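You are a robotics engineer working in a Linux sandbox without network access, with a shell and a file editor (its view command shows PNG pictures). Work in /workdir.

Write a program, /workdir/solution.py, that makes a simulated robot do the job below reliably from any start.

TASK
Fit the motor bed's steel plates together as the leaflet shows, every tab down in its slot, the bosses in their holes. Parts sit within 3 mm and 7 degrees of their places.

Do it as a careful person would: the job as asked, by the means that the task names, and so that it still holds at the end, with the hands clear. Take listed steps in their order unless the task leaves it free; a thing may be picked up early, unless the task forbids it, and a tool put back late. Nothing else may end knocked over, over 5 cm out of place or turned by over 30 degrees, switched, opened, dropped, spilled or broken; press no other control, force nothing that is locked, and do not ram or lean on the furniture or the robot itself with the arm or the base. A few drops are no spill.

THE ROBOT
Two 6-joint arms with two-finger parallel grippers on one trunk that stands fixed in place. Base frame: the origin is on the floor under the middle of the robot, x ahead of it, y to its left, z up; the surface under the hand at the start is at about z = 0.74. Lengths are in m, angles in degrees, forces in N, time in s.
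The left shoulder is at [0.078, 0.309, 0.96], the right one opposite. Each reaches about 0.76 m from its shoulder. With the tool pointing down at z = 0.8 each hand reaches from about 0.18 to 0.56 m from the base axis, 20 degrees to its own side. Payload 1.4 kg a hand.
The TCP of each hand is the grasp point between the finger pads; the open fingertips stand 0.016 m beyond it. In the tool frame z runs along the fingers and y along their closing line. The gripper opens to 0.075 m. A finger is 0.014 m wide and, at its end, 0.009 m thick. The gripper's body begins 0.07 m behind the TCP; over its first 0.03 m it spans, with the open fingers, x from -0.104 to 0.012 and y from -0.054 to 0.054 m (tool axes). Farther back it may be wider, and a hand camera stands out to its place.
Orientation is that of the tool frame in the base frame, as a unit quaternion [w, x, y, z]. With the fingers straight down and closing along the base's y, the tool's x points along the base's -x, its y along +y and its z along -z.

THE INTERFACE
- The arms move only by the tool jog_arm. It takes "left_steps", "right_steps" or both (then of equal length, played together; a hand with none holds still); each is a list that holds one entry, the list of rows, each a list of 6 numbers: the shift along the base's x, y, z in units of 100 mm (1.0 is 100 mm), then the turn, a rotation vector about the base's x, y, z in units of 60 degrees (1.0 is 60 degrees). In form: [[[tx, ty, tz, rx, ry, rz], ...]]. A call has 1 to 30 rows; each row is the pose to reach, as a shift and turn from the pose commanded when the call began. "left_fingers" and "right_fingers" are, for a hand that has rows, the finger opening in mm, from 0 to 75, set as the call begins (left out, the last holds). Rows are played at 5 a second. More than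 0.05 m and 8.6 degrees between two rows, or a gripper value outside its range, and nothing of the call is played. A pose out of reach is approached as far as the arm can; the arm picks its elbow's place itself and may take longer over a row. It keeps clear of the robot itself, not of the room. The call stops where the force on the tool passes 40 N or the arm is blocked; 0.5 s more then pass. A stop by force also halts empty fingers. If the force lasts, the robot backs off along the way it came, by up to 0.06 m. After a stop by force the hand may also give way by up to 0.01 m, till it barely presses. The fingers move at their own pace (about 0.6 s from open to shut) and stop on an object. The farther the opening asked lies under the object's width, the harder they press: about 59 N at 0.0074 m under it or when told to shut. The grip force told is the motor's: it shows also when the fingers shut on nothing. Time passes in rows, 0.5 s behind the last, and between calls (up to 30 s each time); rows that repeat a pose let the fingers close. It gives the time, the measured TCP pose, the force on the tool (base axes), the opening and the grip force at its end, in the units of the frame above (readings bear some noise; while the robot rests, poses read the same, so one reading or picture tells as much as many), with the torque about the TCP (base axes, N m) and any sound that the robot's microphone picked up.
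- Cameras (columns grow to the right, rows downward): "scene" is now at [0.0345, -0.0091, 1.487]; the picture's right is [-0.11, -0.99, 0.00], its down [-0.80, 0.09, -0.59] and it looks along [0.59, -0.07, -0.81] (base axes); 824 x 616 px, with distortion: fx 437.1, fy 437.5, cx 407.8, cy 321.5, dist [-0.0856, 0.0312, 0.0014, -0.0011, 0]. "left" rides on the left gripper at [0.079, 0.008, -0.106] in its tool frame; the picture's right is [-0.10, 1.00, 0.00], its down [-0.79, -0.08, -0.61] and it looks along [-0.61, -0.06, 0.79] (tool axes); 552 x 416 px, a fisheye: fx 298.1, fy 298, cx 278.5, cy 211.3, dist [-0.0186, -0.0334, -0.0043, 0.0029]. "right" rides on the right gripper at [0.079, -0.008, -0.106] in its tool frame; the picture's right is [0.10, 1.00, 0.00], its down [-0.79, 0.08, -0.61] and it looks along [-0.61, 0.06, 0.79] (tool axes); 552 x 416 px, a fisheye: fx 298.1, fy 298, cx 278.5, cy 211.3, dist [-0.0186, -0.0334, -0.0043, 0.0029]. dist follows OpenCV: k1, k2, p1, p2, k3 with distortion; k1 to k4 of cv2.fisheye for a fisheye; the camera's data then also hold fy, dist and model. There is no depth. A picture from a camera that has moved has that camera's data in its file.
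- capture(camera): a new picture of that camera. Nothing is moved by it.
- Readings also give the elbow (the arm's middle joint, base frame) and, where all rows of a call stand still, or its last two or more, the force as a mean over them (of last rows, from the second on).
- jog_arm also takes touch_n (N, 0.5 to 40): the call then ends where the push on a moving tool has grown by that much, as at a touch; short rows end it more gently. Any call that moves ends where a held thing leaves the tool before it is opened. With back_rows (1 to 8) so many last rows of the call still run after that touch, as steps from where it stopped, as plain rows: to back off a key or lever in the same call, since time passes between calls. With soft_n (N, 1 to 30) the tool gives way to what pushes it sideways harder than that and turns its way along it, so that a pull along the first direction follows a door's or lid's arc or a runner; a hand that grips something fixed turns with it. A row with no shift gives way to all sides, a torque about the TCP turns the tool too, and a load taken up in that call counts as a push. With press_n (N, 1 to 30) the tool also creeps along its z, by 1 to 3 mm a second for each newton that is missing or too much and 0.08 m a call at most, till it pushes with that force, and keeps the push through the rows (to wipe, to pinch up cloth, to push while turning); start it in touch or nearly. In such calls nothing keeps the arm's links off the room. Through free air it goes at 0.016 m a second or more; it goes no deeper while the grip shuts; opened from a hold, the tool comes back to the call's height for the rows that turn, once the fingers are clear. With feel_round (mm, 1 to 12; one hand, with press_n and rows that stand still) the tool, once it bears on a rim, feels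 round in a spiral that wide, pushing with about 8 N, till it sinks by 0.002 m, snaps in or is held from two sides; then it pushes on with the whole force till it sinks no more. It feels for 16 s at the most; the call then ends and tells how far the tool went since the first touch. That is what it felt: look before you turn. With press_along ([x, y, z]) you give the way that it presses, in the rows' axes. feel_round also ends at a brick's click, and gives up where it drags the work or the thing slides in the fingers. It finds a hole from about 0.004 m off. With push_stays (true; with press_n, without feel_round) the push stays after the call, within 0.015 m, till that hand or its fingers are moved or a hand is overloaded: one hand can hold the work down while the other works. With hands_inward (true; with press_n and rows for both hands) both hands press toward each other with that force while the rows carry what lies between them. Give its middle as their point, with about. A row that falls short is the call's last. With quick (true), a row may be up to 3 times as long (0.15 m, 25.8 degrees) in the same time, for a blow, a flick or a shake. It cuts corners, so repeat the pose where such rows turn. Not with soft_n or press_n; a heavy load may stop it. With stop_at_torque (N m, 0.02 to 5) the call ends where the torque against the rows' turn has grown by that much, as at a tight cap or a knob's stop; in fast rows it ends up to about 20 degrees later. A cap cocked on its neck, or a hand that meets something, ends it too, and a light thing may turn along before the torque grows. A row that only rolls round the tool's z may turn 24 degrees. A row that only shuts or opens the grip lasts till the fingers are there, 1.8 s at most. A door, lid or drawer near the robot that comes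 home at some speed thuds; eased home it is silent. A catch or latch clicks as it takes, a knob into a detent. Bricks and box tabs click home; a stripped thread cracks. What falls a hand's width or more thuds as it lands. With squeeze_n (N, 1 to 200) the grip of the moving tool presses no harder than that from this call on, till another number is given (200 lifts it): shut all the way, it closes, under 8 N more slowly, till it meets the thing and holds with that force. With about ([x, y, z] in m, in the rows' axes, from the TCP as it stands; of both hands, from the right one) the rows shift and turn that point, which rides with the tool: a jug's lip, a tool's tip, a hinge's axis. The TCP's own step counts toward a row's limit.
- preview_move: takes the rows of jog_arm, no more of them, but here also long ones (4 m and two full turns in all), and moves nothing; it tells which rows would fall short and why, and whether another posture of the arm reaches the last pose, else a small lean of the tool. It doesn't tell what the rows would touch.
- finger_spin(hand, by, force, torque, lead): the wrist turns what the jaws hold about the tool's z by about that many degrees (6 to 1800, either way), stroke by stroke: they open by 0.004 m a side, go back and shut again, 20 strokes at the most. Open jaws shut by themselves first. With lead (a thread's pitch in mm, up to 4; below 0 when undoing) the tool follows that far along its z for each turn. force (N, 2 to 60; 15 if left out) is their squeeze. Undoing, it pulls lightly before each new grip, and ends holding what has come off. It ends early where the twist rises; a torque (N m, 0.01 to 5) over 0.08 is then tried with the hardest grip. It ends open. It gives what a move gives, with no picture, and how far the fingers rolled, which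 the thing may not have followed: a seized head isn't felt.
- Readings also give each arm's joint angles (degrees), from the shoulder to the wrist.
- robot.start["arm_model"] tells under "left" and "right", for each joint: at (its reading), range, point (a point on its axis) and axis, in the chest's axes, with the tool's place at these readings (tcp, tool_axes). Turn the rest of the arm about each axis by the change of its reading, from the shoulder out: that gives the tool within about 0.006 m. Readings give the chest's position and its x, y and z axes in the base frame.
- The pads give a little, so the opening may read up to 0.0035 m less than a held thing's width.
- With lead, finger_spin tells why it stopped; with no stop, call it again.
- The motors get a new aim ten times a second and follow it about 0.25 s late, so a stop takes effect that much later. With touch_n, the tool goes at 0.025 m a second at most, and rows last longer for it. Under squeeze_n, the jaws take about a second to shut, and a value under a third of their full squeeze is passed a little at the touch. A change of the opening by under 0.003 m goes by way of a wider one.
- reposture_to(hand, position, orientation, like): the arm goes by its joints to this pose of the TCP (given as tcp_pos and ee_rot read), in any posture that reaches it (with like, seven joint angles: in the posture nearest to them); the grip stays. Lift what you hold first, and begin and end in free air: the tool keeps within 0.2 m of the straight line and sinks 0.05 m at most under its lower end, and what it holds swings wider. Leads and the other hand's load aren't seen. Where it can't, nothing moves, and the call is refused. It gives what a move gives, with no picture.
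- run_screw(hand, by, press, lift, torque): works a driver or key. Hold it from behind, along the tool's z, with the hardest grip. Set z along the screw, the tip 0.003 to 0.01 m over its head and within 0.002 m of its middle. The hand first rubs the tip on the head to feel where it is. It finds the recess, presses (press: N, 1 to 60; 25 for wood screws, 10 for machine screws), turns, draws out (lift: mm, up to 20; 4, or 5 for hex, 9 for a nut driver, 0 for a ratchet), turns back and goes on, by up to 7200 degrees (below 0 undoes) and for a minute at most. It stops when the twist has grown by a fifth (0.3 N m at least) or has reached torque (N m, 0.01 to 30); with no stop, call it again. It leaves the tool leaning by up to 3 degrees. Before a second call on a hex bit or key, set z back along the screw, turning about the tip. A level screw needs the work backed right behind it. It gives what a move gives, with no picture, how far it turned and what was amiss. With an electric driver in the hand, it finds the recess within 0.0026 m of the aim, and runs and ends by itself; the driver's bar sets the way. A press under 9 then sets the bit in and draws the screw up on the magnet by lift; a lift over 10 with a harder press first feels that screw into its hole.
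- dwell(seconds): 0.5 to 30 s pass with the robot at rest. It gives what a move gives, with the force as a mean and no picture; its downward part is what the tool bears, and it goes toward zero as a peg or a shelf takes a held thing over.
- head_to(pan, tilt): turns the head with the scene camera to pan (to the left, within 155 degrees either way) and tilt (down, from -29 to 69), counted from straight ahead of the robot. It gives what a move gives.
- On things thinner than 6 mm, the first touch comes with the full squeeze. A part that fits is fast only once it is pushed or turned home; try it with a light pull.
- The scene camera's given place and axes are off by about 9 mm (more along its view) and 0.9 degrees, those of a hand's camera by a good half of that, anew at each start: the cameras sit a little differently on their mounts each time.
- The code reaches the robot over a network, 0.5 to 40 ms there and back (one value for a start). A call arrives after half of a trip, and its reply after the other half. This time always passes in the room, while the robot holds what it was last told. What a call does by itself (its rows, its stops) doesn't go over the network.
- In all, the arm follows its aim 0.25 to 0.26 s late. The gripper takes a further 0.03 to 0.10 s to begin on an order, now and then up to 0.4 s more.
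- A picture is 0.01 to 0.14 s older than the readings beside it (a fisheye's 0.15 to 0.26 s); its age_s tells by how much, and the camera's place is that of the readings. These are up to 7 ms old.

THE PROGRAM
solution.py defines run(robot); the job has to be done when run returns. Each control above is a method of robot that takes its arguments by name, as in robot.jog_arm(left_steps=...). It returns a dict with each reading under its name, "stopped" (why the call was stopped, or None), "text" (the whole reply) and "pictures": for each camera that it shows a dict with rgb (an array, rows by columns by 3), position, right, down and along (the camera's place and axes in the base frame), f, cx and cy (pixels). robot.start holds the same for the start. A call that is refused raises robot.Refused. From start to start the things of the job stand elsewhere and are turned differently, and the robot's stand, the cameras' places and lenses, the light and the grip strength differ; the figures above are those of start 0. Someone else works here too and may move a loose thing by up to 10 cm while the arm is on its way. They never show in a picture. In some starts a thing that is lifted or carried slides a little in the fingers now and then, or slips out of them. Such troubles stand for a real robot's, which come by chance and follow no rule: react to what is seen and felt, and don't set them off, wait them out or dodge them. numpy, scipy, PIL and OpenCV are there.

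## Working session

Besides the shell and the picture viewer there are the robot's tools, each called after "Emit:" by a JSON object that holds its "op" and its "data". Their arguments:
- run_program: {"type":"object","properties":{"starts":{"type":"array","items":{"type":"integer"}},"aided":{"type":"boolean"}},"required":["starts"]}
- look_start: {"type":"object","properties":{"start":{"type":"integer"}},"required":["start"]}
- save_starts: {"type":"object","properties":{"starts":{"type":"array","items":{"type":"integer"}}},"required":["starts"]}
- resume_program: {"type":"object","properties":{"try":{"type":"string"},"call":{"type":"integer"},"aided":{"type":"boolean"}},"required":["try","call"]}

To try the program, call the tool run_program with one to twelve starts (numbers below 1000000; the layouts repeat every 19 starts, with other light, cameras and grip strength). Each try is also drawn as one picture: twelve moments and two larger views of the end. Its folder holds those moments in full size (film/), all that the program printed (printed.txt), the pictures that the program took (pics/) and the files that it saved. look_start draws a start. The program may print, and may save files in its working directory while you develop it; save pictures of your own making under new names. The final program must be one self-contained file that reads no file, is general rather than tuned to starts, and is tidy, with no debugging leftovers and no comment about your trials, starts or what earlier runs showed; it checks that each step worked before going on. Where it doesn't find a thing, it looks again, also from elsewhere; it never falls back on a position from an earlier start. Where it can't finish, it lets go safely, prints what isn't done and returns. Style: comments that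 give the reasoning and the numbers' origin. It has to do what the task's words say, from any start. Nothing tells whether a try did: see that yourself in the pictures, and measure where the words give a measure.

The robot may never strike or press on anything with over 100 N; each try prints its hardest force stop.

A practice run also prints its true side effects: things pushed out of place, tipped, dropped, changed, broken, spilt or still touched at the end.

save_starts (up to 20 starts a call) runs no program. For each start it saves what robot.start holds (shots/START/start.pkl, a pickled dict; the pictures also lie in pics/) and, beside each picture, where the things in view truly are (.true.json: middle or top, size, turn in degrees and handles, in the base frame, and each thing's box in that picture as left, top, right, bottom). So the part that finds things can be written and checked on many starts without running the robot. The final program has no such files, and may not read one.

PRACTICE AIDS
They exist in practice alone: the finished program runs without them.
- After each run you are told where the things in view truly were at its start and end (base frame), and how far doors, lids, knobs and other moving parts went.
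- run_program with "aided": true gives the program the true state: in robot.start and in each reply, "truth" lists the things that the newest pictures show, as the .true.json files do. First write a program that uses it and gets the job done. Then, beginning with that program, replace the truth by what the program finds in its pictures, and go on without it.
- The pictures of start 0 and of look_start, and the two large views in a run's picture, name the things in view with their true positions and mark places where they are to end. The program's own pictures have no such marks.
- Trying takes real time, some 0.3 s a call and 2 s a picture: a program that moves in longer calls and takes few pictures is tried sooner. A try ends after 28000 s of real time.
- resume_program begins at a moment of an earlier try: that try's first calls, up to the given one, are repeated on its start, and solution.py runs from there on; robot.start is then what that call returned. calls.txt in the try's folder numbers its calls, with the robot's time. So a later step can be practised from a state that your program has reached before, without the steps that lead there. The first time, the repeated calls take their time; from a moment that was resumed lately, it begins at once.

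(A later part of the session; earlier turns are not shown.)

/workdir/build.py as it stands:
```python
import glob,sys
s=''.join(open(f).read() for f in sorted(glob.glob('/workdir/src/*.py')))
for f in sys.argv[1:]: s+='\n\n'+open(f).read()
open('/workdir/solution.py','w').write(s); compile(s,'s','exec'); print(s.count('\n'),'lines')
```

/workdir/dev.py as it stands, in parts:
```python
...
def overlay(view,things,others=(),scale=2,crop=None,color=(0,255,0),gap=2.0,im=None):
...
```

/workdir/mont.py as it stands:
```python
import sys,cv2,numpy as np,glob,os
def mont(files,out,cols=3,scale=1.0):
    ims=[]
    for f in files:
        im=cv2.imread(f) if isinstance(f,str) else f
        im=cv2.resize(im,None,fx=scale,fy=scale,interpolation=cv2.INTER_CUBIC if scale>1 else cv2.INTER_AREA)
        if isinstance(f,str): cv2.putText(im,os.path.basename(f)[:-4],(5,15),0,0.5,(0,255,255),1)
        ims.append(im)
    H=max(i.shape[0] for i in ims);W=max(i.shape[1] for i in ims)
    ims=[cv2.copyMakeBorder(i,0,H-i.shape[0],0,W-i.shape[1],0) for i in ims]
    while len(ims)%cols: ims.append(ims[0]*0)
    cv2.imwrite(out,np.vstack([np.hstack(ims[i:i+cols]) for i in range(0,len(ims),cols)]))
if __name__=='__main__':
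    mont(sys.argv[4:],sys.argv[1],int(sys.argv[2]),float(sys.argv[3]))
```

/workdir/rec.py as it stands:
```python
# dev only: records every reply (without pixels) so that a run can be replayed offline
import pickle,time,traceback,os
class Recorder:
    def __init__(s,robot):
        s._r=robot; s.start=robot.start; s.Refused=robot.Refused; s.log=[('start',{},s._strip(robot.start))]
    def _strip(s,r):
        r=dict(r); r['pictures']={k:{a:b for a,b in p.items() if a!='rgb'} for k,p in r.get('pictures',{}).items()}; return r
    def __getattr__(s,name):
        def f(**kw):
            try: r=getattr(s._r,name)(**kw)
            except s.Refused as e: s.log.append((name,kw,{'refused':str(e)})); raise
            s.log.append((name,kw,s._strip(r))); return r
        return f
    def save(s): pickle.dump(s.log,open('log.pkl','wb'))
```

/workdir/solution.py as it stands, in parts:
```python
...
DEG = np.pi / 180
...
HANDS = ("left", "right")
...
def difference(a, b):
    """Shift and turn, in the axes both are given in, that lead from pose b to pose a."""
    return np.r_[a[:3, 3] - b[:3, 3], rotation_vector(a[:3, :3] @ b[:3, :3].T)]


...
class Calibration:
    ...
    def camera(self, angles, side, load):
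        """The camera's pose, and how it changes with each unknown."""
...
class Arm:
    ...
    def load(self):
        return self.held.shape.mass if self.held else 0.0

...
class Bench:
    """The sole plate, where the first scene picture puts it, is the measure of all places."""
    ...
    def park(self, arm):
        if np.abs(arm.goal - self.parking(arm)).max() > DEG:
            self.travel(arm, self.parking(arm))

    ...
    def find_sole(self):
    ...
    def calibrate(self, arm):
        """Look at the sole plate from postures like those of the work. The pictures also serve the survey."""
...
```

Emit:
{"op": "run_program", "data": {"starts": [0,1,2,3,4,5,6,7,8,9]}}

```text
start 0: the program ran to its end; ended at 101 s after 43 calls; force stops 0; side effects: none; picture: runs/010_start0/film.png
truly, at the start (base frame, m): square middle rib middle [0.537, 0.297, 0.779], turned -3.0 degrees; long rib middle [0.445, -0.342, 0.78], turned -11.0 degrees; sloped end rib middle [0.54, 0.349, 0.783], turned -3.0 degrees; lifting eye middle [0.407, -0.278, 0.78], turned -11.0 degrees; top rail middle [0.443, 0.068, 0.751], turned -2.0 degrees; square middle rib middle [0.534, 0.245, 0.779], turned -3.0 degrees; long rib middle [0.434, -0.396, 0.78], turned -11.0 degrees; sloped end rib middle [0.531, 0.193, 0.783], turned -3.0 degrees; lifting eye middle [0.505, -0.298, 0.78], turned -11.0 degrees; top rail middle [0.696, 0.051, 0.743], turned 83.0 degrees; round boss middle [0.386, -0.111, 0.758], turned 179.0 degrees; round boss middle [0.48, -0.016, 0.759], turned 86.0 degrees; round boss middle [0.546, -0.082, 0.751], turned 134.0 degrees; round boss middle [0.552, -0.205, 0.751], turned 1.0 degrees; long plate stand middle [0.445, -0.342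, 0.753], turned -101.0 degrees; sole plate middle [0.425, -0.035, 0.744], turned -90.0 degrees
truly, at the end (base frame, m): square middle rib middle [0.537, 0.297, 0.779], turned -3.0 degrees; long rib middle [0.445, -0.342, 0.78], turned -11.0 degrees; sloped end rib middle [0.54, 0.349, 0.783], turned -3.0 degrees; lifting eye middle [0.407, -0.278, 0.78], turned -11.0 degrees; top rail middle [0.443, 0.068, 0.751], turned -2.0 degrees; square middle rib middle [0.534, 0.245, 0.779], turned -3.0 degrees; long rib middle [0.434, -0.396, 0.78], turned -11.0 degrees; sloped end rib middle [0.531, 0.193, 0.783], turned -3.0 degrees; lifting eye middle [0.505, -0.298, 0.78], turned -11.0 degrees; top rail middle [0.696, 0.051, 0.743], turned 83.0 degrees; round boss middle [0.386, -0.111, 0.758], turned 179.0 degrees; round boss middle [0.48, -0.016, 0.759], turned 86.0 degrees; round boss middle [0.546, -0.082, 0.751], turned 134.0 degrees; round boss middle [0.552, -0.205, 0.751], turned 1.0 degrees; long plate stand middle [0.445, -0.342, 0.753], turned -101.0 degrees
read 1565
[ 0.44886875 -0.04721265  0.748     ] [1, 1, 1, 1, 1, 1, 1, 1, 1, 1, 1, 1, 1, 1, 1, 1] [7, 7] 21.05152557

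start 1: the program ran to its end; ended at 100 s after 42 calls; force stops 0; side effects: none; picture: runs/010_start1/film.png
truly, at the start (base frame, m): square middle rib middle [0.435, 0.298, 0.779], turned 5.0 degrees; long rib middle [0.469, -0.311, 0.78], turned -1.0 degrees; sloped end rib middle [0.431, 0.349, 0.783], turned 5.0 degrees; lifting eye middle [0.419, -0.255, 0.78], turned -1.0 degrees; top rail middle [0.481, -0.172, 0.751], turned 168.0 degrees; square middle rib middle [0.44, 0.246, 0.779], turned 5.0 degrees; long rib middle [0.468, -0.366, 0.78], turned -1.0 degrees; sloped end rib middle [0.444, 0.194, 0.783], turned 5.0 degrees; lifting eye middle [0.519, -0.256, 0.78], turned -1.0 degrees; top rail middle [0.658, 0.166, 0.757], turned -98.0 degrees; round boss middle [0.44, -0.071, 0.759], turned -19.0 degrees; round boss middle [0.675, -0.122, 0.751], turned 105.0 degrees; round boss middle [0.531, 0.043, 0.751], turned 164.0 degrees; round boss middle [0.401, -0.466, 0.751], turned 35.0 degrees; long plate stand middle [0.469, -0.311, 0.753], turned -91.0 degrees; sole plate middle [0.425, -0.035, 0.744], turned -90.0 degrees
truly, at the end (base frame, m): square middle rib middle [0.435, 0.298, 0.779], turned 5.0 degrees; long rib middle [0.469, -0.311, 0.78], turned -1.0 degrees; sloped end rib middle [0.431, 0.349, 0.783], turned 5.0 degrees; lifting eye middle [0.419, -0.255, 0.78], turned -1.0 degrees; top rail middle [0.481, -0.172, 0.751], turned 168.0 degrees; square middle rib middle [0.44, 0.246, 0.779], turned 5.0 degrees; long rib middle [0.468, -0.366, 0.78], turned -1.0 degrees; sloped end rib middle [0.444, 0.194, 0.783], turned 5.0 degrees; lifting eye middle [0.519, -0.256, 0.78], turned -1.0 degrees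; top rail middle [0.658, 0.166, 0.757], turned -98.0 degrees; round boss middle [0.44, -0.071, 0.759], turned -19.0 degrees; round boss middle [0.675, -0.122, 0.751], turned 105.0 degrees; round boss middle [0.531, 0.043, 0.751], turned 164.0 degrees; round boss middle [0.401, -0.466, 0.751], turned 35.0 degrees; long plate stand middle [0.469, -0.311, 0.753], turned -91.0 degrees; short plate stand middle [0.437, 0.272, 0.753], turned -85.0 degrees
read 1565
[ 0.43266329 -0.02871267  0.748     ] [1, 1, 1, 1, 1, 1, 1, 1, 1, 1, 1, 1, 1, 1, 1, 1] [7, 7] 20.625460876

start 2: the program ran to its end; ended at 96 s after 40 calls; force stops 0; side effects: none; picture: runs/010_start2/film.png
truly, at the start (base frame, m): square middle rib middle [0.507, 0.417, 0.779], turned -10.0 degrees; long rib middle [0.446, -0.271, 0.78], turned 7.0 degrees; sloped end rib middle [0.516, 0.468, 0.783], turned -10.0 degrees; lifting eye middle [0.389, -0.222, 0.78], turned 7.0 degrees; top rail middle [0.453, -0.039, 0.751], turned 23.0 degrees; square middle rib middle [0.498, 0.366, 0.779], turned -10.0 degrees; long rib middle [0.452, -0.325, 0.78], turned 7.0 degrees; sloped end rib middle [0.488, 0.315, 0.783], turned -10.0 degrees; lifting eye middle [0.489, -0.21, 0.78], turned 7.0 degrees; top rail middle [0.53, 0.103, 0.756], turned 24.0 degrees; round boss middle [0.538, -0.132, 0.751], turned -20.0 degrees; round boss middle [0.729, 0.014, 0.751], turned 180.0 degrees; round boss middle [0.733, -0.084, 0.751], turned -49.0 degrees; round boss middle [0.695, -0.169, 0.751], turned -132.0 degrees; sole plate middle [0.425, 0.065, 0.744], turned -90.0 degrees; long plate stand middle [0.446, -0.271, 0.753], turned -83.0 degrees
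truly, at the end (base frame, m): square middle rib middle [0.507, 0.417, 0.779], turned -10.0 degrees; long rib middle [0.446, -0.271, 0.78], turned 7.0 degrees; sloped end rib middle [0.516, 0.468, 0.783], turned -10.0 degrees; lifting eye middle [0.389, -0.222, 0.78], turned 7.0 degrees; top rail middle [0.453, -0.039, 0.751], turned 23.0 degrees; square middle rib middle [0.498, 0.366, 0.779], turned -10.0 degrees; long rib middle [0.452, -0.325, 0.78], turned 7.0 degrees; sloped end rib middle [0.488, 0.315, 0.783], turned -10.0 degrees; lifting eye middle [0.489, -0.21, 0.78], turned 7.0 degrees; top rail middle [0.53, 0.103, 0.756], turned 24.0 degrees; round boss middle [0.538, -0.132, 0.751], turned -20.0 degrees; round boss middle [0.729, 0.014, 0.751], turned 180.0 degrees; round boss middle [0.733, -0.084, 0.751], turned -49.0 degrees; round boss middle [0.695, -0.169, 0.751], turned -132.0 degrees; short plate stand middle [0.502, 0.391, 0.753], turned -100.0 degrees; scrap tray middle [0.49, -0.79, 0.756], turned -90.0 degrees
read 1565
[0.4390818  0.08306999 0.748     ] [1, 1, 1, 1, 1, 1, 1, 1, 1, 1, 1, 1, 1, 1, 1] [7, 6] 21.505249816

start 3: the program ran to its end; ended at 100 s after 42 calls; force stops 0; side effects: none; picture: runs/010_start3/film.png
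truly, at the start (base frame, m): square middle rib middle [0.332, 0.324, 0.779], turned -3.0 degrees; long rib middle [0.342, -0.291, 0.78], turned 3.0 degrees; sloped end rib middle [0.335, 0.376, 0.783], turned -3.0 degrees; lifting eye middle [0.289, -0.239, 0.78], turned 3.0 degrees; top rail middle [0.321, 0.115, 0.751], turned -32.0 degrees; square middle rib middle [0.329, 0.272, 0.779], turned -3.0 degrees; long rib middle [0.345, -0.346, 0.78], turned 3.0 degrees; sloped end rib middle [0.326, 0.221, 0.783], turned -3.0 degrees; lifting eye middle [0.389, -0.233, 0.78], turned 3.0 degrees; top rail middle [0.531, 0.185, 0.753], turned -4.0 degrees; round boss middle [0.567, -0.179, 0.751], turned -140.0 degrees; round boss middle [0.464, -0.023, 0.751], turned -17.0 degrees; round boss middle [0.456, -0.115, 0.75], turned 105.0 degrees; round boss middle [0.22, -0.074, 0.751], turned 124.0 degrees; long plate stand middle [0.342, -0.291, 0.753], turned -87.0 degrees; sole plate middle [0.325, 0.015, 0.744], turned -90.0 degrees
truly, at the end (base frame, m): square middle rib middle [0.332, 0.324, 0.779], turned -3.0 degrees; long rib middle [0.342, -0.291, 0.78], turned 3.0 degrees; sloped end rib middle [0.335, 0.376, 0.783], turned -3.0 degrees; lifting eye middle [0.289, -0.239, 0.78], turned 3.0 degrees; top rail middle [0.321, 0.115, 0.751], turned -32.0 degrees; square middle rib middle [0.329, 0.272, 0.779], turned -3.0 degrees; long rib middle [0.345, -0.346, 0.78], turned 3.0 degrees; sloped end rib middle [0.326, 0.221, 0.783], turned -3.0 degrees; lifting eye middle [0.389, -0.233, 0.78], turned 3.0 degrees; top rail middle [0.531, 0.185, 0.753], turned -4.0 degrees; round boss middle [0.567, -0.179, 0.751], turned -140.0 degrees; round boss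 middle [0.464, -0.023, 0.751], turned -17.0 degrees; round boss middle [0.456, -0.115, 0.75], turned 105.0 degrees; round boss middle [0.22, -0.074, 0.751], turned 124.0 degrees; short plate stand middle [0.33, 0.298, 0.753], turned -93.0 degrees; long plate stand middle [0.342, -0.291, 0.753], turned -87.0 degrees
read 1565
[0.32437276 0.01612257 0.748     ] [1, 1, 1, 1, 1, 1, 1, 1, 1, 1, 1, 1, 1, 1, 1, 1] [7, 7] 20.887251282

start 4: the program ran to its end; ended at 95 s after 40 calls; force stops 0; side effects: none; picture: runs/010_start4/film.png
truly, at the start (base frame, m): square middle rib middle [0.424, 0.36, 0.779], turned 12.0 degrees; long rib middle [0.435, -0.242, 0.78], turned -5.0 degrees; sloped end rib middle [0.414, 0.411, 0.783], turned 12.0 degrees; lifting eye middle [0.39, -0.183, 0.78], turned -5.0 degrees; top rail middle [0.443, 0.0, 0.751], turned -10.0 degrees; square middle rib middle [0.435, 0.309, 0.779], turned 12.0 degrees; long rib middle [0.431, -0.297, 0.78], turned -5.0 degrees; sloped end rib middle [0.445, 0.258, 0.783], turned 12.0 degrees; lifting eye middle [0.49, -0.191, 0.78], turned -5.0 degrees; top rail middle [0.539, 0.102, 0.751], turned -1.0 degrees; round boss middle [0.459, -0.082, 0.759], turned -58.0 degrees; round boss middle [0.566, -0.004, 0.751], turned -179.0 degrees; round boss middle [0.601, -0.287, 0.751], turned 106.0 degrees; round boss middle [0.548, -0.097, 0.751], turned -153.0 degrees; sole plate middle [0.425, 0.015, 0.744], turned -90.0 degrees; long plate stand middle [0.435, -0.242, 0.753], turned -95.0 degrees
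truly, at the end (base frame, m): square middle rib middle [0.424, 0.36, 0.779], turned 12.0 degrees; long rib middle [0.435, -0.242, 0.78], turned -5.0 degrees; sloped end rib middle [0.414, 0.411, 0.783], turned 12.0 degrees; lifting eye middle [0.39, -0.183, 0.78], turned -5.0 degrees; top rail middle [0.443, 0.0, 0.751], turned -10.0 degrees; square middle rib middle [0.435, 0.309, 0.779], turned 12.0 degrees; long rib middle [0.431, -0.297, 0.78], turned -5.0 degrees; sloped end rib middle [0.445, 0.258, 0.783], turned 12.0 degrees; lifting eye middle [0.49, -0.191, 0.78], turned -5.0 degrees; top rail middle [0.539, 0.102, 0.751], turned -1.0 degrees; round boss middle [0.459, -0.082, 0.759], turned -58.0 degrees; round boss middle [0.566, -0.004, 0.751], turned -179.0 degrees; round boss middle [0.601, -0.287, 0.751], turned 106.0 degrees; round boss middle [0.548, -0.097, 0.751], turned -153.0 degrees; short plate stand middle [0.43, 0.335, 0.753], turned -78.0 degrees; long plate stand middle [0.435, -0.242, 0.753], turned -95.0 degrees
read 1565
[0.42993762 0.00675704 0.748     ] [1, 1, 1, 1, 1, 1, 1, 1, 1, 1, 1, 1, 1, 1, 1] [7, 6] 21.308398255

start 5: the program ran to its end; ended at 89 s after 37 calls; force stops 0; side effects: none; picture: runs/010_start5/film.png
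truly, at the start (base frame, m): square middle rib middle [0.492, 0.322, 0.779], turned -4.0 degrees; long rib middle [0.51, -0.277, 0.78], turned -5.0 degrees; sloped end rib middle [0.496, 0.374, 0.783], turned -4.0 degrees; lifting eye middle [0.464, -0.218, 0.78], turned -5.0 degrees; top rail middle [0.45, 0.116, 0.751], turned -175.0 degrees; square middle rib middle [0.488, 0.27, 0.779], turned -4.0 degrees; long rib middle [0.505, -0.332, 0.78], turned -5.0 degrees; sloped end rib middle [0.483, 0.218, 0.783], turned -4.0 degrees; lifting eye middle [0.564, -0.226, 0.78], turned -5.0 degrees; top rail middle [0.706, 0.14, 0.755], turned 102.0 degrees; round boss middle [0.721, -0.088, 0.751], turned -7.0 degrees; round boss middle [0.66, -0.296, 0.751], turned 109.0 degrees; round boss middle [0.596, -0.001, 0.751], turned -1.0 degrees; round boss middle [0.612, -0.157, 0.751], turned 52.0 degrees; sole plate middle [0.475, 0.015, 0.744], turned -90.0 degrees; short plate stand middle [0.49, 0.296, 0.753], turned -94.0 degrees
truly, at the end (base frame, m): square middle rib middle [0.492, 0.322, 0.779], turned -4.0 degrees; long rib middle [0.51, -0.277, 0.78], turned -5.0 degrees; sloped end rib middle [0.496, 0.374, 0.783], turned -4.0 degrees; lifting eye middle [0.464, -0.218, 0.78], turned -5.0 degrees; top rail middle [0.45, 0.116, 0.751], turned -175.0 degrees; square middle rib middle [0.488, 0.27, 0.779], turned -4.0 degrees; long rib middle [0.505, -0.332, 0.78], turned -5.0 degrees; sloped end rib middle [0.483, 0.218, 0.783], turned -4.0 degrees; lifting eye middle [0.564, -0.226, 0.78], turned -5.0 degrees; top rail middle [0.706, 0.14, 0.755], turned 102.0 degrees; round boss middle [0.721, -0.088, 0.751], turned -7.0 degrees; round boss middle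 [0.66, -0.296, 0.751], turned 109.0 degrees; round boss middle [0.596, -0.001, 0.751], turned -1.0 degrees; round boss middle [0.612, -0.157, 0.751], turned 52.0 degrees; short plate stand middle [0.49, 0.296, 0.753], turned -94.0 degrees
read 1565
[0.48733527 0.00872054 0.748     ] [1, 1, 1, 1, 1, 1, 1, 1, 1, 1, 1, 1, 1, 1] [6, 6] 21.163788251

start 6: the program ran to its end; ended at 98 s after 42 calls; force stops 0; side effects: none; picture: runs/010_start6/film.png
truly, at the start (base frame, m): square middle rib middle [0.418, 0.283, 0.779], turned 6.0 degrees; long rib middle [0.435, -0.33, 0.78], turned 1.0 degrees; sloped end rib middle [0.412, 0.335, 0.783], turned 6.0 degrees; lifting eye middle [0.384, -0.276, 0.78], turned 1.0 degrees; top rail middle [0.644, 0.002, 0.757], turned -146.0 degrees; square middle rib middle [0.423, 0.232, 0.779], turned 6.0 degrees; long rib middle [0.436, -0.385, 0.78], turned 1.0 degrees; sloped end rib middle [0.429, 0.18, 0.783], turned 6.0 degrees; lifting eye middle [0.484, -0.274, 0.78], turned 1.0 degrees; top rail middle [0.419, -0.143, 0.751], turned -74.0 degrees; round boss middle [0.56, -0.103, 0.751], turned 162.0 degrees; round boss middle [0.378, 0.084, 0.759], turned 65.0 degrees; round boss middle [0.682, -0.367, 0.751], turned -92.0 degrees; round boss middle [0.707, -0.136, 0.751], turned -7.0 degrees; short plate stand middle [0.421, 0.258, 0.753], turned -84.0 degrees; long plate stand middle [0.435, -0.33, 0.753], turned -89.0 degrees
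truly, at the end (base frame, m): square middle rib middle [0.418, 0.283, 0.779], turned 6.0 degrees; long rib middle [0.435, -0.33, 0.78], turned 1.0 degrees; sloped end rib middle [0.412, 0.335, 0.783], turned 6.0 degrees; lifting eye middle [0.384, -0.276, 0.78], turned 1.0 degrees; top rail middle [0.644, 0.002, 0.757], turned -146.0 degrees; square middle rib middle [0.423, 0.232, 0.779], turned 6.0 degrees; long rib middle [0.436, -0.385, 0.78], turned 1.0 degrees; sloped end rib middle [0.429, 0.18, 0.783], turned 6.0 degrees; lifting eye middle [0.484, -0.274, 0.78], turned 1.0 degrees; top rail middle [0.419, -0.143, 0.751], turned -74.0 degrees; round boss middle [0.56, -0.103, 0.751], turned 162.0 degrees; round boss middle [0.378, 0.084, 0.759], turned 65.0 degrees; round boss middle [0.682, -0.367, 0.751], turned -92.0 degrees; round boss middle [0.707, -0.136, 0.751], turned -7.0 degrees; long plate stand middle [0.435, -0.33, 0.753], turned -89.0 degrees; short plate stand middle [0.421, 0.258, 0.753], turned -84.0 degrees
read 1565
[ 0.43301138 -0.03105025  0.748     ] [1, 1, 1, 1, 1, 1, 1, 1, 1, 1, 1, 1, 1, 1, 1, 1] [7, 7] 20.983930804

start 7: the program ran to its end; ended at 93 s after 39 calls; force stops 0; side effects: none; picture: runs/010_start7/film.png
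truly, at the start (base frame, m): square middle rib middle [0.448, 0.32, 0.779], turned 1.0 degrees; long rib middle [0.48, -0.321, 0.78], turned -2.0 degrees; sloped end rib middle [0.447, 0.372, 0.783], turned 1.0 degrees; lifting eye middle [0.431, -0.265, 0.78], turned -2.0 degrees; top rail middle [0.559, -0.044, 0.751], turned -135.0 degrees; square middle rib middle [0.45, 0.268, 0.779], turned 1.0 degrees; long rib middle [0.478, -0.376, 0.78], turned -2.0 degrees; sloped end rib middle [0.451, 0.216, 0.783], turned 1.0 degrees; lifting eye middle [0.531, -0.268, 0.78], turned -2.0 degrees; top rail middle [0.741, 0.077, 0.743], turned 90.0 degrees; round boss middle [0.519, 0.182, 0.75], turned 179.0 degrees; round boss middle [0.805, -0.238, 0.751], turned -14.0 degrees; round boss middle [0.361, -0.087, 0.751], turned -82.0 degrees; round boss middle [0.546, 0.064, 0.759], turned -178.0 degrees; long plate stand middle [0.48, -0.321, 0.753], turned -92.0 degrees; sole plate middle [0.475, 0.015, 0.744], turned -90.0 degrees
truly, at the end (base frame, m): square middle rib middle [0.448, 0.32, 0.779], turned 1.0 degrees; long rib middle [0.48, -0.321, 0.78], turned -2.0 degrees; sloped end rib middle [0.447, 0.372, 0.783], turned 1.0 degrees; lifting eye middle [0.431, -0.265, 0.78], turned -2.0 degrees; top rail middle [0.559, -0.044, 0.751], turned -135.0 degrees; square middle rib middle [0.45, 0.268, 0.779], turned 1.0 degrees; long rib middle [0.478, -0.376, 0.78], turned -2.0 degrees; sloped end rib middle [0.451, 0.216, 0.783], turned 1.0 degrees; lifting eye middle [0.531, -0.268, 0.78], turned -2.0 degrees; top rail middle [0.741, 0.077, 0.743], turned 90.0 degrees; round boss middle [0.519, 0.182, 0.75], turned 179.0 degrees; round boss middle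 [0.805, -0.238, 0.751], turned -14.0 degrees; round boss middle [0.361, -0.087, 0.751], turned -82.0 degrees; round boss middle [0.546, 0.064, 0.759], turned -178.0 degrees; short plate stand middle [0.449, 0.294, 0.753], turned -89.0 degrees; long plate stand middle [0.48, -0.321, 0.753], turned -92.0 degrees
read 1565
[0.48247707 0.01791644 0.748     ] [1, 1, 1, 1, 1, 1, 1, 1, 1, 1, 1, 1, 1, 1] [6, 6] 22.008218076

start 8: the program ran to its end; ended at 99 s after 40 calls; force stops 0; side effects: none; picture: runs/010_start8/film.png
truly, at the start (base frame, m): square middle rib middle [0.392, 0.372, 0.779], turned 0.0 degrees; long rib middle [0.395, -0.276, 0.78], turned 14.0 degrees; sloped end rib middle [0.391, 0.424, 0.783], turned 0.0 degrees; lifting eye middle [0.333, -0.235, 0.78], turned 14.0 degrees; top rail middle [0.422, -0.069, 0.751], turned -42.0 degrees; square middle rib middle [0.392, 0.32, 0.779], turned 0.0 degrees; long rib middle [0.408, -0.329, 0.78], turned 14.0 degrees; sloped end rib middle [0.392, 0.268, 0.783], turned 0.0 degrees; lifting eye middle [0.43, -0.211, 0.78], turned 14.0 degrees; top rail middle [0.523, 0.128, 0.757], turned 96.0 degrees; round boss middle [0.309, -0.087, 0.759], turned 80.0 degrees; round boss middle [0.259, -0.133, 0.751], turned -69.0 degrees; round boss middle [0.612, 0.259, 0.751], turned -9.0 degrees; round boss middle [0.601, -0.267, 0.751], turned -74.0 degrees; sole plate middle [0.375, 0.015, 0.744], turned -90.0 degrees; long plate stand middle [0.395, -0.276, 0.753], turned -76.0 degrees
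truly, at the end (base frame, m): square middle rib middle [0.392, 0.372, 0.779], turned 0.0 degrees; long rib middle [0.395, -0.276, 0.78], turned 14.0 degrees; sloped end rib middle [0.391, 0.424, 0.783], turned 0.0 degrees; lifting eye middle [0.333, -0.235, 0.78], turned 14.0 degrees; top rail middle [0.422, -0.069, 0.751], turned -42.0 degrees; square middle rib middle [0.392, 0.32, 0.779], turned 0.0 degrees; long rib middle [0.408, -0.329, 0.78], turned 14.0 degrees; sloped end rib middle [0.392, 0.268, 0.783], turned 0.0 degrees; lifting eye middle [0.43, -0.211, 0.78], turned 14.0 degrees; top rail middle [0.523, 0.128, 0.757], turned 96.0 degrees; round boss middle [0.309, -0.087, 0.759], turned 80.0 degrees; round boss middle [0.259, -0.133, 0.751], turned -69.0 degrees; round boss middle [0.612, 0.259, 0.751], turned -9.0 degrees; round boss middle [0.601, -0.267, 0.751], turned -74.0 degrees; short plate stand middle [0.392, 0.346, 0.753], turned -90.0 degrees; long plate stand middle [0.395, -0.276, 0.753], turned -76.0 degrees
read 1565
[0.36944352 0.01407309 0.748     ] [1, 1, 1, 1, 1, 1, 1, 1, 1, 1, 1, 1, 1, 1, 1, 1] [7, 7] 20.841192517

start 9: the program ran to its end; ended at 102 s after 42 calls; force stops 0; side effects: none; picture: runs/010_start9/film.png
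truly, at the start (base frame, m): square middle rib middle [0.478, 0.351, 0.779], turned 24.0 degrees; long rib middle [0.452, -0.251, 0.78], turned -3.0 degrees; sloped end rib middle [0.457, 0.398, 0.783], turned 24.0 degrees; lifting eye middle [0.405, -0.193, 0.78], turned -3.0 degrees; top rail middle [0.577, -0.074, 0.755], turned -9.0 degrees; square middle rib middle [0.499, 0.303, 0.779], turned 24.0 degrees; long rib middle [0.45, -0.306, 0.78], turned -3.0 degrees; sloped end rib middle [0.52, 0.255, 0.783], turned 24.0 degrees; lifting eye middle [0.505, -0.198, 0.78], turned -3.0 degrees; top rail middle [0.705, 0.127, 0.743], turned 92.0 degrees; round boss middle [0.398, 0.053, 0.759], turned -114.0 degrees; round boss middle [0.382, 0.127, 0.759], turned 39.0 degrees; round boss middle [0.32, -0.006, 0.75], turned 91.0 degrees; round boss middle [0.314, -0.129, 0.75], turned -92.0 degrees; sole plate middle [0.425, 0.015, 0.744], turned -90.0 degrees; long plate stand middle [0.452, -0.251, 0.753], turned -93.0 degrees
truly, at the end (base frame, m): square middle rib middle [0.478, 0.351, 0.779], turned 24.0 degrees; long rib middle [0.452, -0.251, 0.78], turned -3.0 degrees; sloped end rib middle [0.457, 0.398, 0.783], turned 24.0 degrees; lifting eye middle [0.405, -0.193, 0.78], turned -3.0 degrees; top rail middle [0.577, -0.074, 0.755], turned -9.0 degrees; square middle rib middle [0.499, 0.303, 0.779], turned 24.0 degrees; long rib middle [0.45, -0.306, 0.78], turned -3.0 degrees; sloped end rib middle [0.52, 0.255, 0.783], turned 24.0 degrees; lifting eye middle [0.505, -0.198, 0.78], turned -3.0 degrees; top rail middle [0.705, 0.127, 0.743], turned 92.0 degrees; round boss middle [0.398, 0.053, 0.759], turned -114.0 degrees; round boss middle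 [0.382, 0.127, 0.759], turned 39.0 degrees; round boss middle [0.32, -0.006, 0.75], turned 91.0 degrees; round boss middle [0.314, -0.129, 0.75], turned -92.0 degrees; short plate stand middle [0.488, 0.327, 0.753], turned -66.0 degrees; long plate stand middle [0.452, -0.251, 0.753], turned -93.0 degrees
read 1565
[0.41719273 0.03082644 0.748     ] [1, 1, 1, 1, 1, 1, 1, 1, 1, 1, 1, 1, 1, 1, 1, 1] [7, 7] 21.536747498
```

```bash
cd /workdir
cat >> dev.py <<'E'

class Replay:
    class Refused(Exception): pass
    class End(BaseException): pass
    def __init__(s,d,stop=None):
        s.d=d; s.log=pickle.load(open(d+'/log.pkl','rb')); s.n=0; s.start=s._fill(0); s.stop=stop
    def _fill(s,n):
        r=dict(s.log[n][2]); r['pictures']={k:dict(p,rgb=cv2.imread('%s/pics/%03d_%s.png'%(s.d,n,k))[...,::-1].copy()) for k,p in r.get('pictures',{}).items()}; return r
    def __getattr__(s,name):
        def f(**kw):
            s.n+=1
            if s.n>=len(s.log) or s.n==s.stop: raise s.End()
            if s.log[s.n][0]!=name: print('replay diverged at',s.n,name,s.log[s.n][0]); raise s.End()
            if 'refused' in s.log[s.n][2]: raise s.Refused()
            return s._fill(s.n)
        return f
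def truth(s):
    T=[]
    for f in glob.glob(f'/workdir/shots/{s%19}/pics/*.true.json'):
        for t in json.load(open(f)):
            if not any(t['name']==u['name'] and np.allclose(t['centre'],u['centre'],atol=0.003) for u in T): T.append(t)
    return T
E
cat > t10.py <<'E'
exec(open('dev.py').read())
sc=np.r_[[1000]*3,[1/DEG]*3]
for d in sys.argv[1:]:
    R=Replay(d); b=Bench(R)
    for arm in b.arms.values(): b.park(arm)
    views=[b.find_sole()]
    for h in HANDS: views+=b.calibrate(b.arms[h])
    out=[]
    for h in HANDS:
        C=b.arms[h].calibration; E=np.array([difference(seen,C.camera(*st)[0])*sc for st,seen,w in C.samples])
        print(d,h,len(E),'res',np.sqrt((E**2).mean(0)),'tool',C.values[24:]*sc,'fr',b.arms[h].friction/DEG,'trim',b.arms[h].trim/DEG)
    for v in views: v._contrast={}
    pickle.dump((b.sole.pose,[(v.picture,v.pose,v.usable,v.anchored) for v in views]),open('v/survey%s.pkl'%d.split('start')[1],'wb'))
    if d==sys.argv[1]: mont([overlay(v,[b.sole],scale=1) for v in views[1:]],'v/a.png',4,0.8)
E
(python3 t10.py runs/010_start{7,0,1,2,3} > v/o1.txt &  python3 t10.py runs/010_start{5,4,6,8,9} > v/o2.txt; wait); cat v/o1.txt v/o2.txt | cut -c 10-
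```

```text
[ WARN:0@2.736] global loadsave.cpp:275 findDecoder imread_('runs/010_start5/pics/006_scene.png'): can't open/read file: check file path/integrity
Traceback (most recent call last):
  File "/workdir/t10.py", line 6, in <module>
    views=[b.find_sole()]
           ~~~~~~~~~~~^^
  File "/workdir/src/f_bench.py", line 147, in find_sole
    view = self.look("scene")
  File "/workdir/src/f_bench.py", line 118, in look
    picture = self.link.picture(camera)
  File "/workdir/src/e_arm.py", line 22, in picture
    return self.robot.capture(camera=camera)["pictures"][camera]
           ~~~~~~~~~~~~~~~~~~^^^^^^^^^^^^^^^
  File "<string>", line 66, in f
  File "<string>", line 59, in _fill
TypeError: 'NoneType' object is not subscriptable
[ WARN:0@2.781] global loadsave.cpp:275 findDecoder imread_('runs/010_start7/pics/006_scene.png'): can't open/read file: check file path/integrity
Traceback (most recent call last):
  File "/workdir/t10.py", line 6, in <module>
    views=[b.find_sole()]
           ~~~~~~~~~~~^^
  File "/workdir/src/f_bench.py", line 147, in find_sole
    view = self.look("scene")
  File "/workdir/src/f_bench.py", line 118, in look
    picture = self.link.picture(camera)
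  File "/workdir/src/e_arm.py", line 22, in picture
    return self.robot.capture(camera=camera)["pictures"][camera]
           ~~~~~~~~~~~~~~~~~~^^^^^^^^^^^^^^^
  File "<string>", line 66, in f
  File "<string>", line 59, in _fill
TypeError: 'NoneType' object is not subscriptable
```

View /workdir/v/a.png

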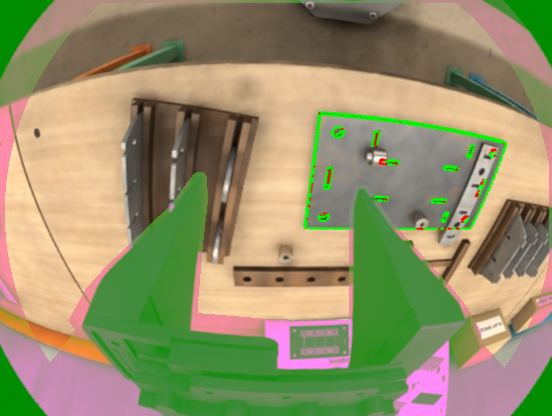

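```bash
cd /workdir; ls runs/010_start7 runs/010_start7/pics | tr '\n' ' '; head -12 runs/010_start7/calls.txt | tr '\n' ';'; df -h . | tail -1; du -sh runs
```

```text
runs/010_start7: calls.txt film film.png log.pkl pics printed.txt solution.py  runs/010_start7/pics: 000_left.json 000_left.png 000_right.json 000_right.png 000_scene.json 000_scene.png 008_scene.json 008_scene.png 011_left.json 011_left.png 013_left.json 013_left.png 016_left.json 016_left.png 018_left.json 018_left.png 021_left.json 021_left.png 023_left.json 023_left.png 026_left.json 026_left.png 033_right.json 033_right.png 036_right.json 036_right.png 038_right.json 038_right.png 041_right.json 041_right.png 044_right.json 044_right.png 046_right.json 046_right.png 049_right.json 049_right.png 1 0.8 s reposture_to;2 5.5 s jog_arm;3 6.3 s reposture_to;4 10.1 s jog_arm;5 11.2 s head_to;6 11.2 s capture;7 22.8 s jog_arm;8 22.8 s capture;9 27.6 s jog_arm;10 27.6 s capture;11 30.8 s jog_arm;12 30.8 s capture;/dev/vda        252G  2.0G   80G   3% /
543M	runs
```

```bash
cd /workdir; python3 - <<'E'
s=open('dev.py').read()
s=s.replace("s.n=0; s.start=s._fill(0); s.stop=stop","""s.n=0; s.stop=stop
        s.files=dict(zip([i for i,l in enumerate(s.log) if l[0]=='capture'],sorted((f for f in glob.glob(d+'/pics/*.png') if '/000_' not in f),key=lambda f:int(os.path.basename(f).split('_')[0])))); s.start=s._fill(0)""")
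s=s.replace("cv2.imread('%s/pics/%03d_%s.png'%(s.d,n,k))","cv2.imread(s.files[n] if n else '%s/pics/000_%s.png'%(s.d,k))")
open('dev.py','w').write(s)
E
export OMP_NUM_THREADS=1 OPENBLAS_NUM_THREADS=1; (python3 t10.py runs/010_start{7,0,1,2,3} > v/o1.txt &  sleep 2; python3 t10.py runs/010_start{5,4,6,8,9} > v/o2.txt; wait); cat v/o1.txt v/o2.txt | cut -c 15-
```

```text
7 left 6 res [0.3  0.37 0.38 0.07 0.08 0.08] tool [-0.22  0.23 -0.11 -0.25 -0.09 -0.05] fr [0.25 0.71 0.49 0.32 0.44 0.4 ] trim [-0.02 -0.09  0.08 -0.21  0.04  0.04]
7 right 6 res [0.22 0.16 0.22 0.03 0.03 0.02] tool [ 0.3   0.35 -0.09  0.19  0.01 -0.03] fr [0.24 0.71 0.47 0.34 0.38 0.41] trim [-0.    0.01 -0.17  0.01  0.09  0.07]
0 left 7 res [0.21 0.49 0.42 0.06 0.09 0.11] tool [ 0.77 -0.32  0.25 -0.21 -0.02  0.01] fr [0.25 0.67 0.47 0.44 0.41 0.41] trim [-0.01 -0.02 -0.02  0.07 -0.07  0.01]
0 right 7 res [0.33 0.09 0.22 0.04 0.06 0.06] tool [ 0.08 -0.1  -0.15  0.28 -0.12  0.03] fr [0.29 0.69 0.46 0.42 0.33 0.39] trim [ 0.03 -0.02 -0.04 -0.01  0.01 -0.02]
1 left 7 res [0.24 0.27 0.37 0.04 0.05 0.02] tool [-0.1   0.27 -0.24 -0.32 -0.17 -0.03] fr [0.3  0.64 0.48 0.3  0.39 0.43] trim [ 0.    0.03 -0.08 -0.   -0.    0.07]
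1 right 7 res [0.13 0.15 0.38 0.06 0.05 0.04] tool [ 0.19  0.08 -0.    0.16 -0.13 -0.  ] fr [0.27 0.7  0.59 0.49 0.44 0.41] trim [-0.01 -0.05 -0.02 -0.11  0.13 -0.07]
2 left 7 res [0.25 0.25 0.42 0.05 0.05 0.04] tool [-0.02  0.31 -0.11 -0.11 -0.13 -0.04] fr [0.26 0.7  0.56 0.46 0.41 0.32] trim [ 0.03  0.1  -0.21 -0.14 -0.04  0.  ]
2 right 6 res [0.36 0.63 0.38 0.05 0.08 0.07] tool [ 0.31 -0.38 -0.12  0.15 -0.11 -0.  ] fr [0.26 0.68 0.65 0.41 0.39 0.39] trim [-0.   -0.12  0.14 -0.03  0.03  0.  ]
3 left 7 res [0.22 0.26 0.43 0.05 0.04 0.05] tool [ 0.21  0.25 -0.12 -0.17 -0.03 -0.03] fr [0.25 0.52 0.49 0.43 0.35 0.38] trim [ 0.02 -0.06 -0.02 -0.08 -0.07  0.08]
3 right 7 res [0.23 0.16 0.21 0.04 0.06 0.03] tool [ 0.01 -0.11  0.12  0.06 -0.07  0.03] fr [0.19 0.55 0.49 0.46 0.36 0.37] trim [-0.01 -0.05 -0.02 -0.04  0.01 -0.09]
5 left 6 res [0.18 0.12 0.28 0.03 0.04 0.03] tool [-0.14 -0.16  0.06 -0.14 -0.06  0.04] fr [0.25 0.86 0.71 0.45 0.46 0.3 ] trim [ 0.12  0.02 -0.15  0.07 -0.04 -0.01]
5 right 6 res [0.25 0.68 0.47 0.1  0.09 0.05] tool [ 0.11  0.52  0.22  0.3  -0.07  0.03] fr [0.31 0.66 0.52 0.43 0.43 0.39] trim [-0.08 -0.05 -0.09 -0.04  0.05  0.01]
4 left 7 res [0.27 0.3  0.39 0.03 0.05 0.04] tool [ 0.09  0.51 -0.05 -0.26 -0.1  -0.04] fr [0.26 0.7  0.55 0.42 0.42 0.39] trim [-0.02 -0.03  0.09 -0.2  -0.06  0.04]
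4 right 6 res [0.19 0.28 0.24 0.05 0.05 0.04] tool [ 0.14  0.28 -0.09  0.18 -0.08  0.02] fr [0.26 0.66 0.58 0.44 0.46 0.51] trim [-0.05  0.06 -0.19  0.08  0.06 -0.05]
6 left 7 res [0.66 1.1  0.48 0.08 0.1  0.07] tool [-5.35  1.66  3.21  0.08  0.32 -0.11] fr [0.31 0.68 0.61 0.55 0.48 0.34] trim [ 0.    0.04 -0.08 -0.05 -0.05  0.04]
6 right 7 res [0.5  0.29 0.34 0.06 0.06 0.04] tool [ 0.   -0.    0.07  0.22 -0.12  0.05] fr [0.24 0.65 0.52 0.49 0.38 0.37] trim [-0.03 -0.05  0.09 -0.15  0.03  0.08]
8 left 7 res [0.38 0.37 0.5  0.03 0.08 0.06] tool [ 0.22  0.31  0.04 -0.07 -0.2   0.  ] fr [0.31 0.71 0.57 0.45 0.43 0.36] trim [-0.01  0.   -0.05 -0.02  0.03 -0.03]
8 right 7 res [0.24 0.18 0.17 0.05 0.04 0.05] tool [ 0.    0.05  0.08  0.1  -0.04 -0.04] fr [0.29 0.65 0.52 0.4  0.41 0.33] trim [-0.02 -0.12 -0.01 -0.01  0.02 -0.  ]
9 left 7 res [0.28 0.18 0.48 0.03 0.07 0.05] tool [ 0.23  0.26 -0.2  -0.13 -0.2  -0.02] fr [0.29 0.7  0.55 0.33 0.37 0.33] trim [-0.02 -0.08 -0.02 -0.05 -0.    0.13]
9 right 7 res [0.42 0.26 0.27 0.05 0.07 0.04] tool [ 0.3   0.17 -0.01  0.05 -0.14 -0.01] fr [0.26 0.63 0.55 0.43 0.41 0.39] trim [-0.07 -0.03 -0.08  0.03  0.02  0.03]
```

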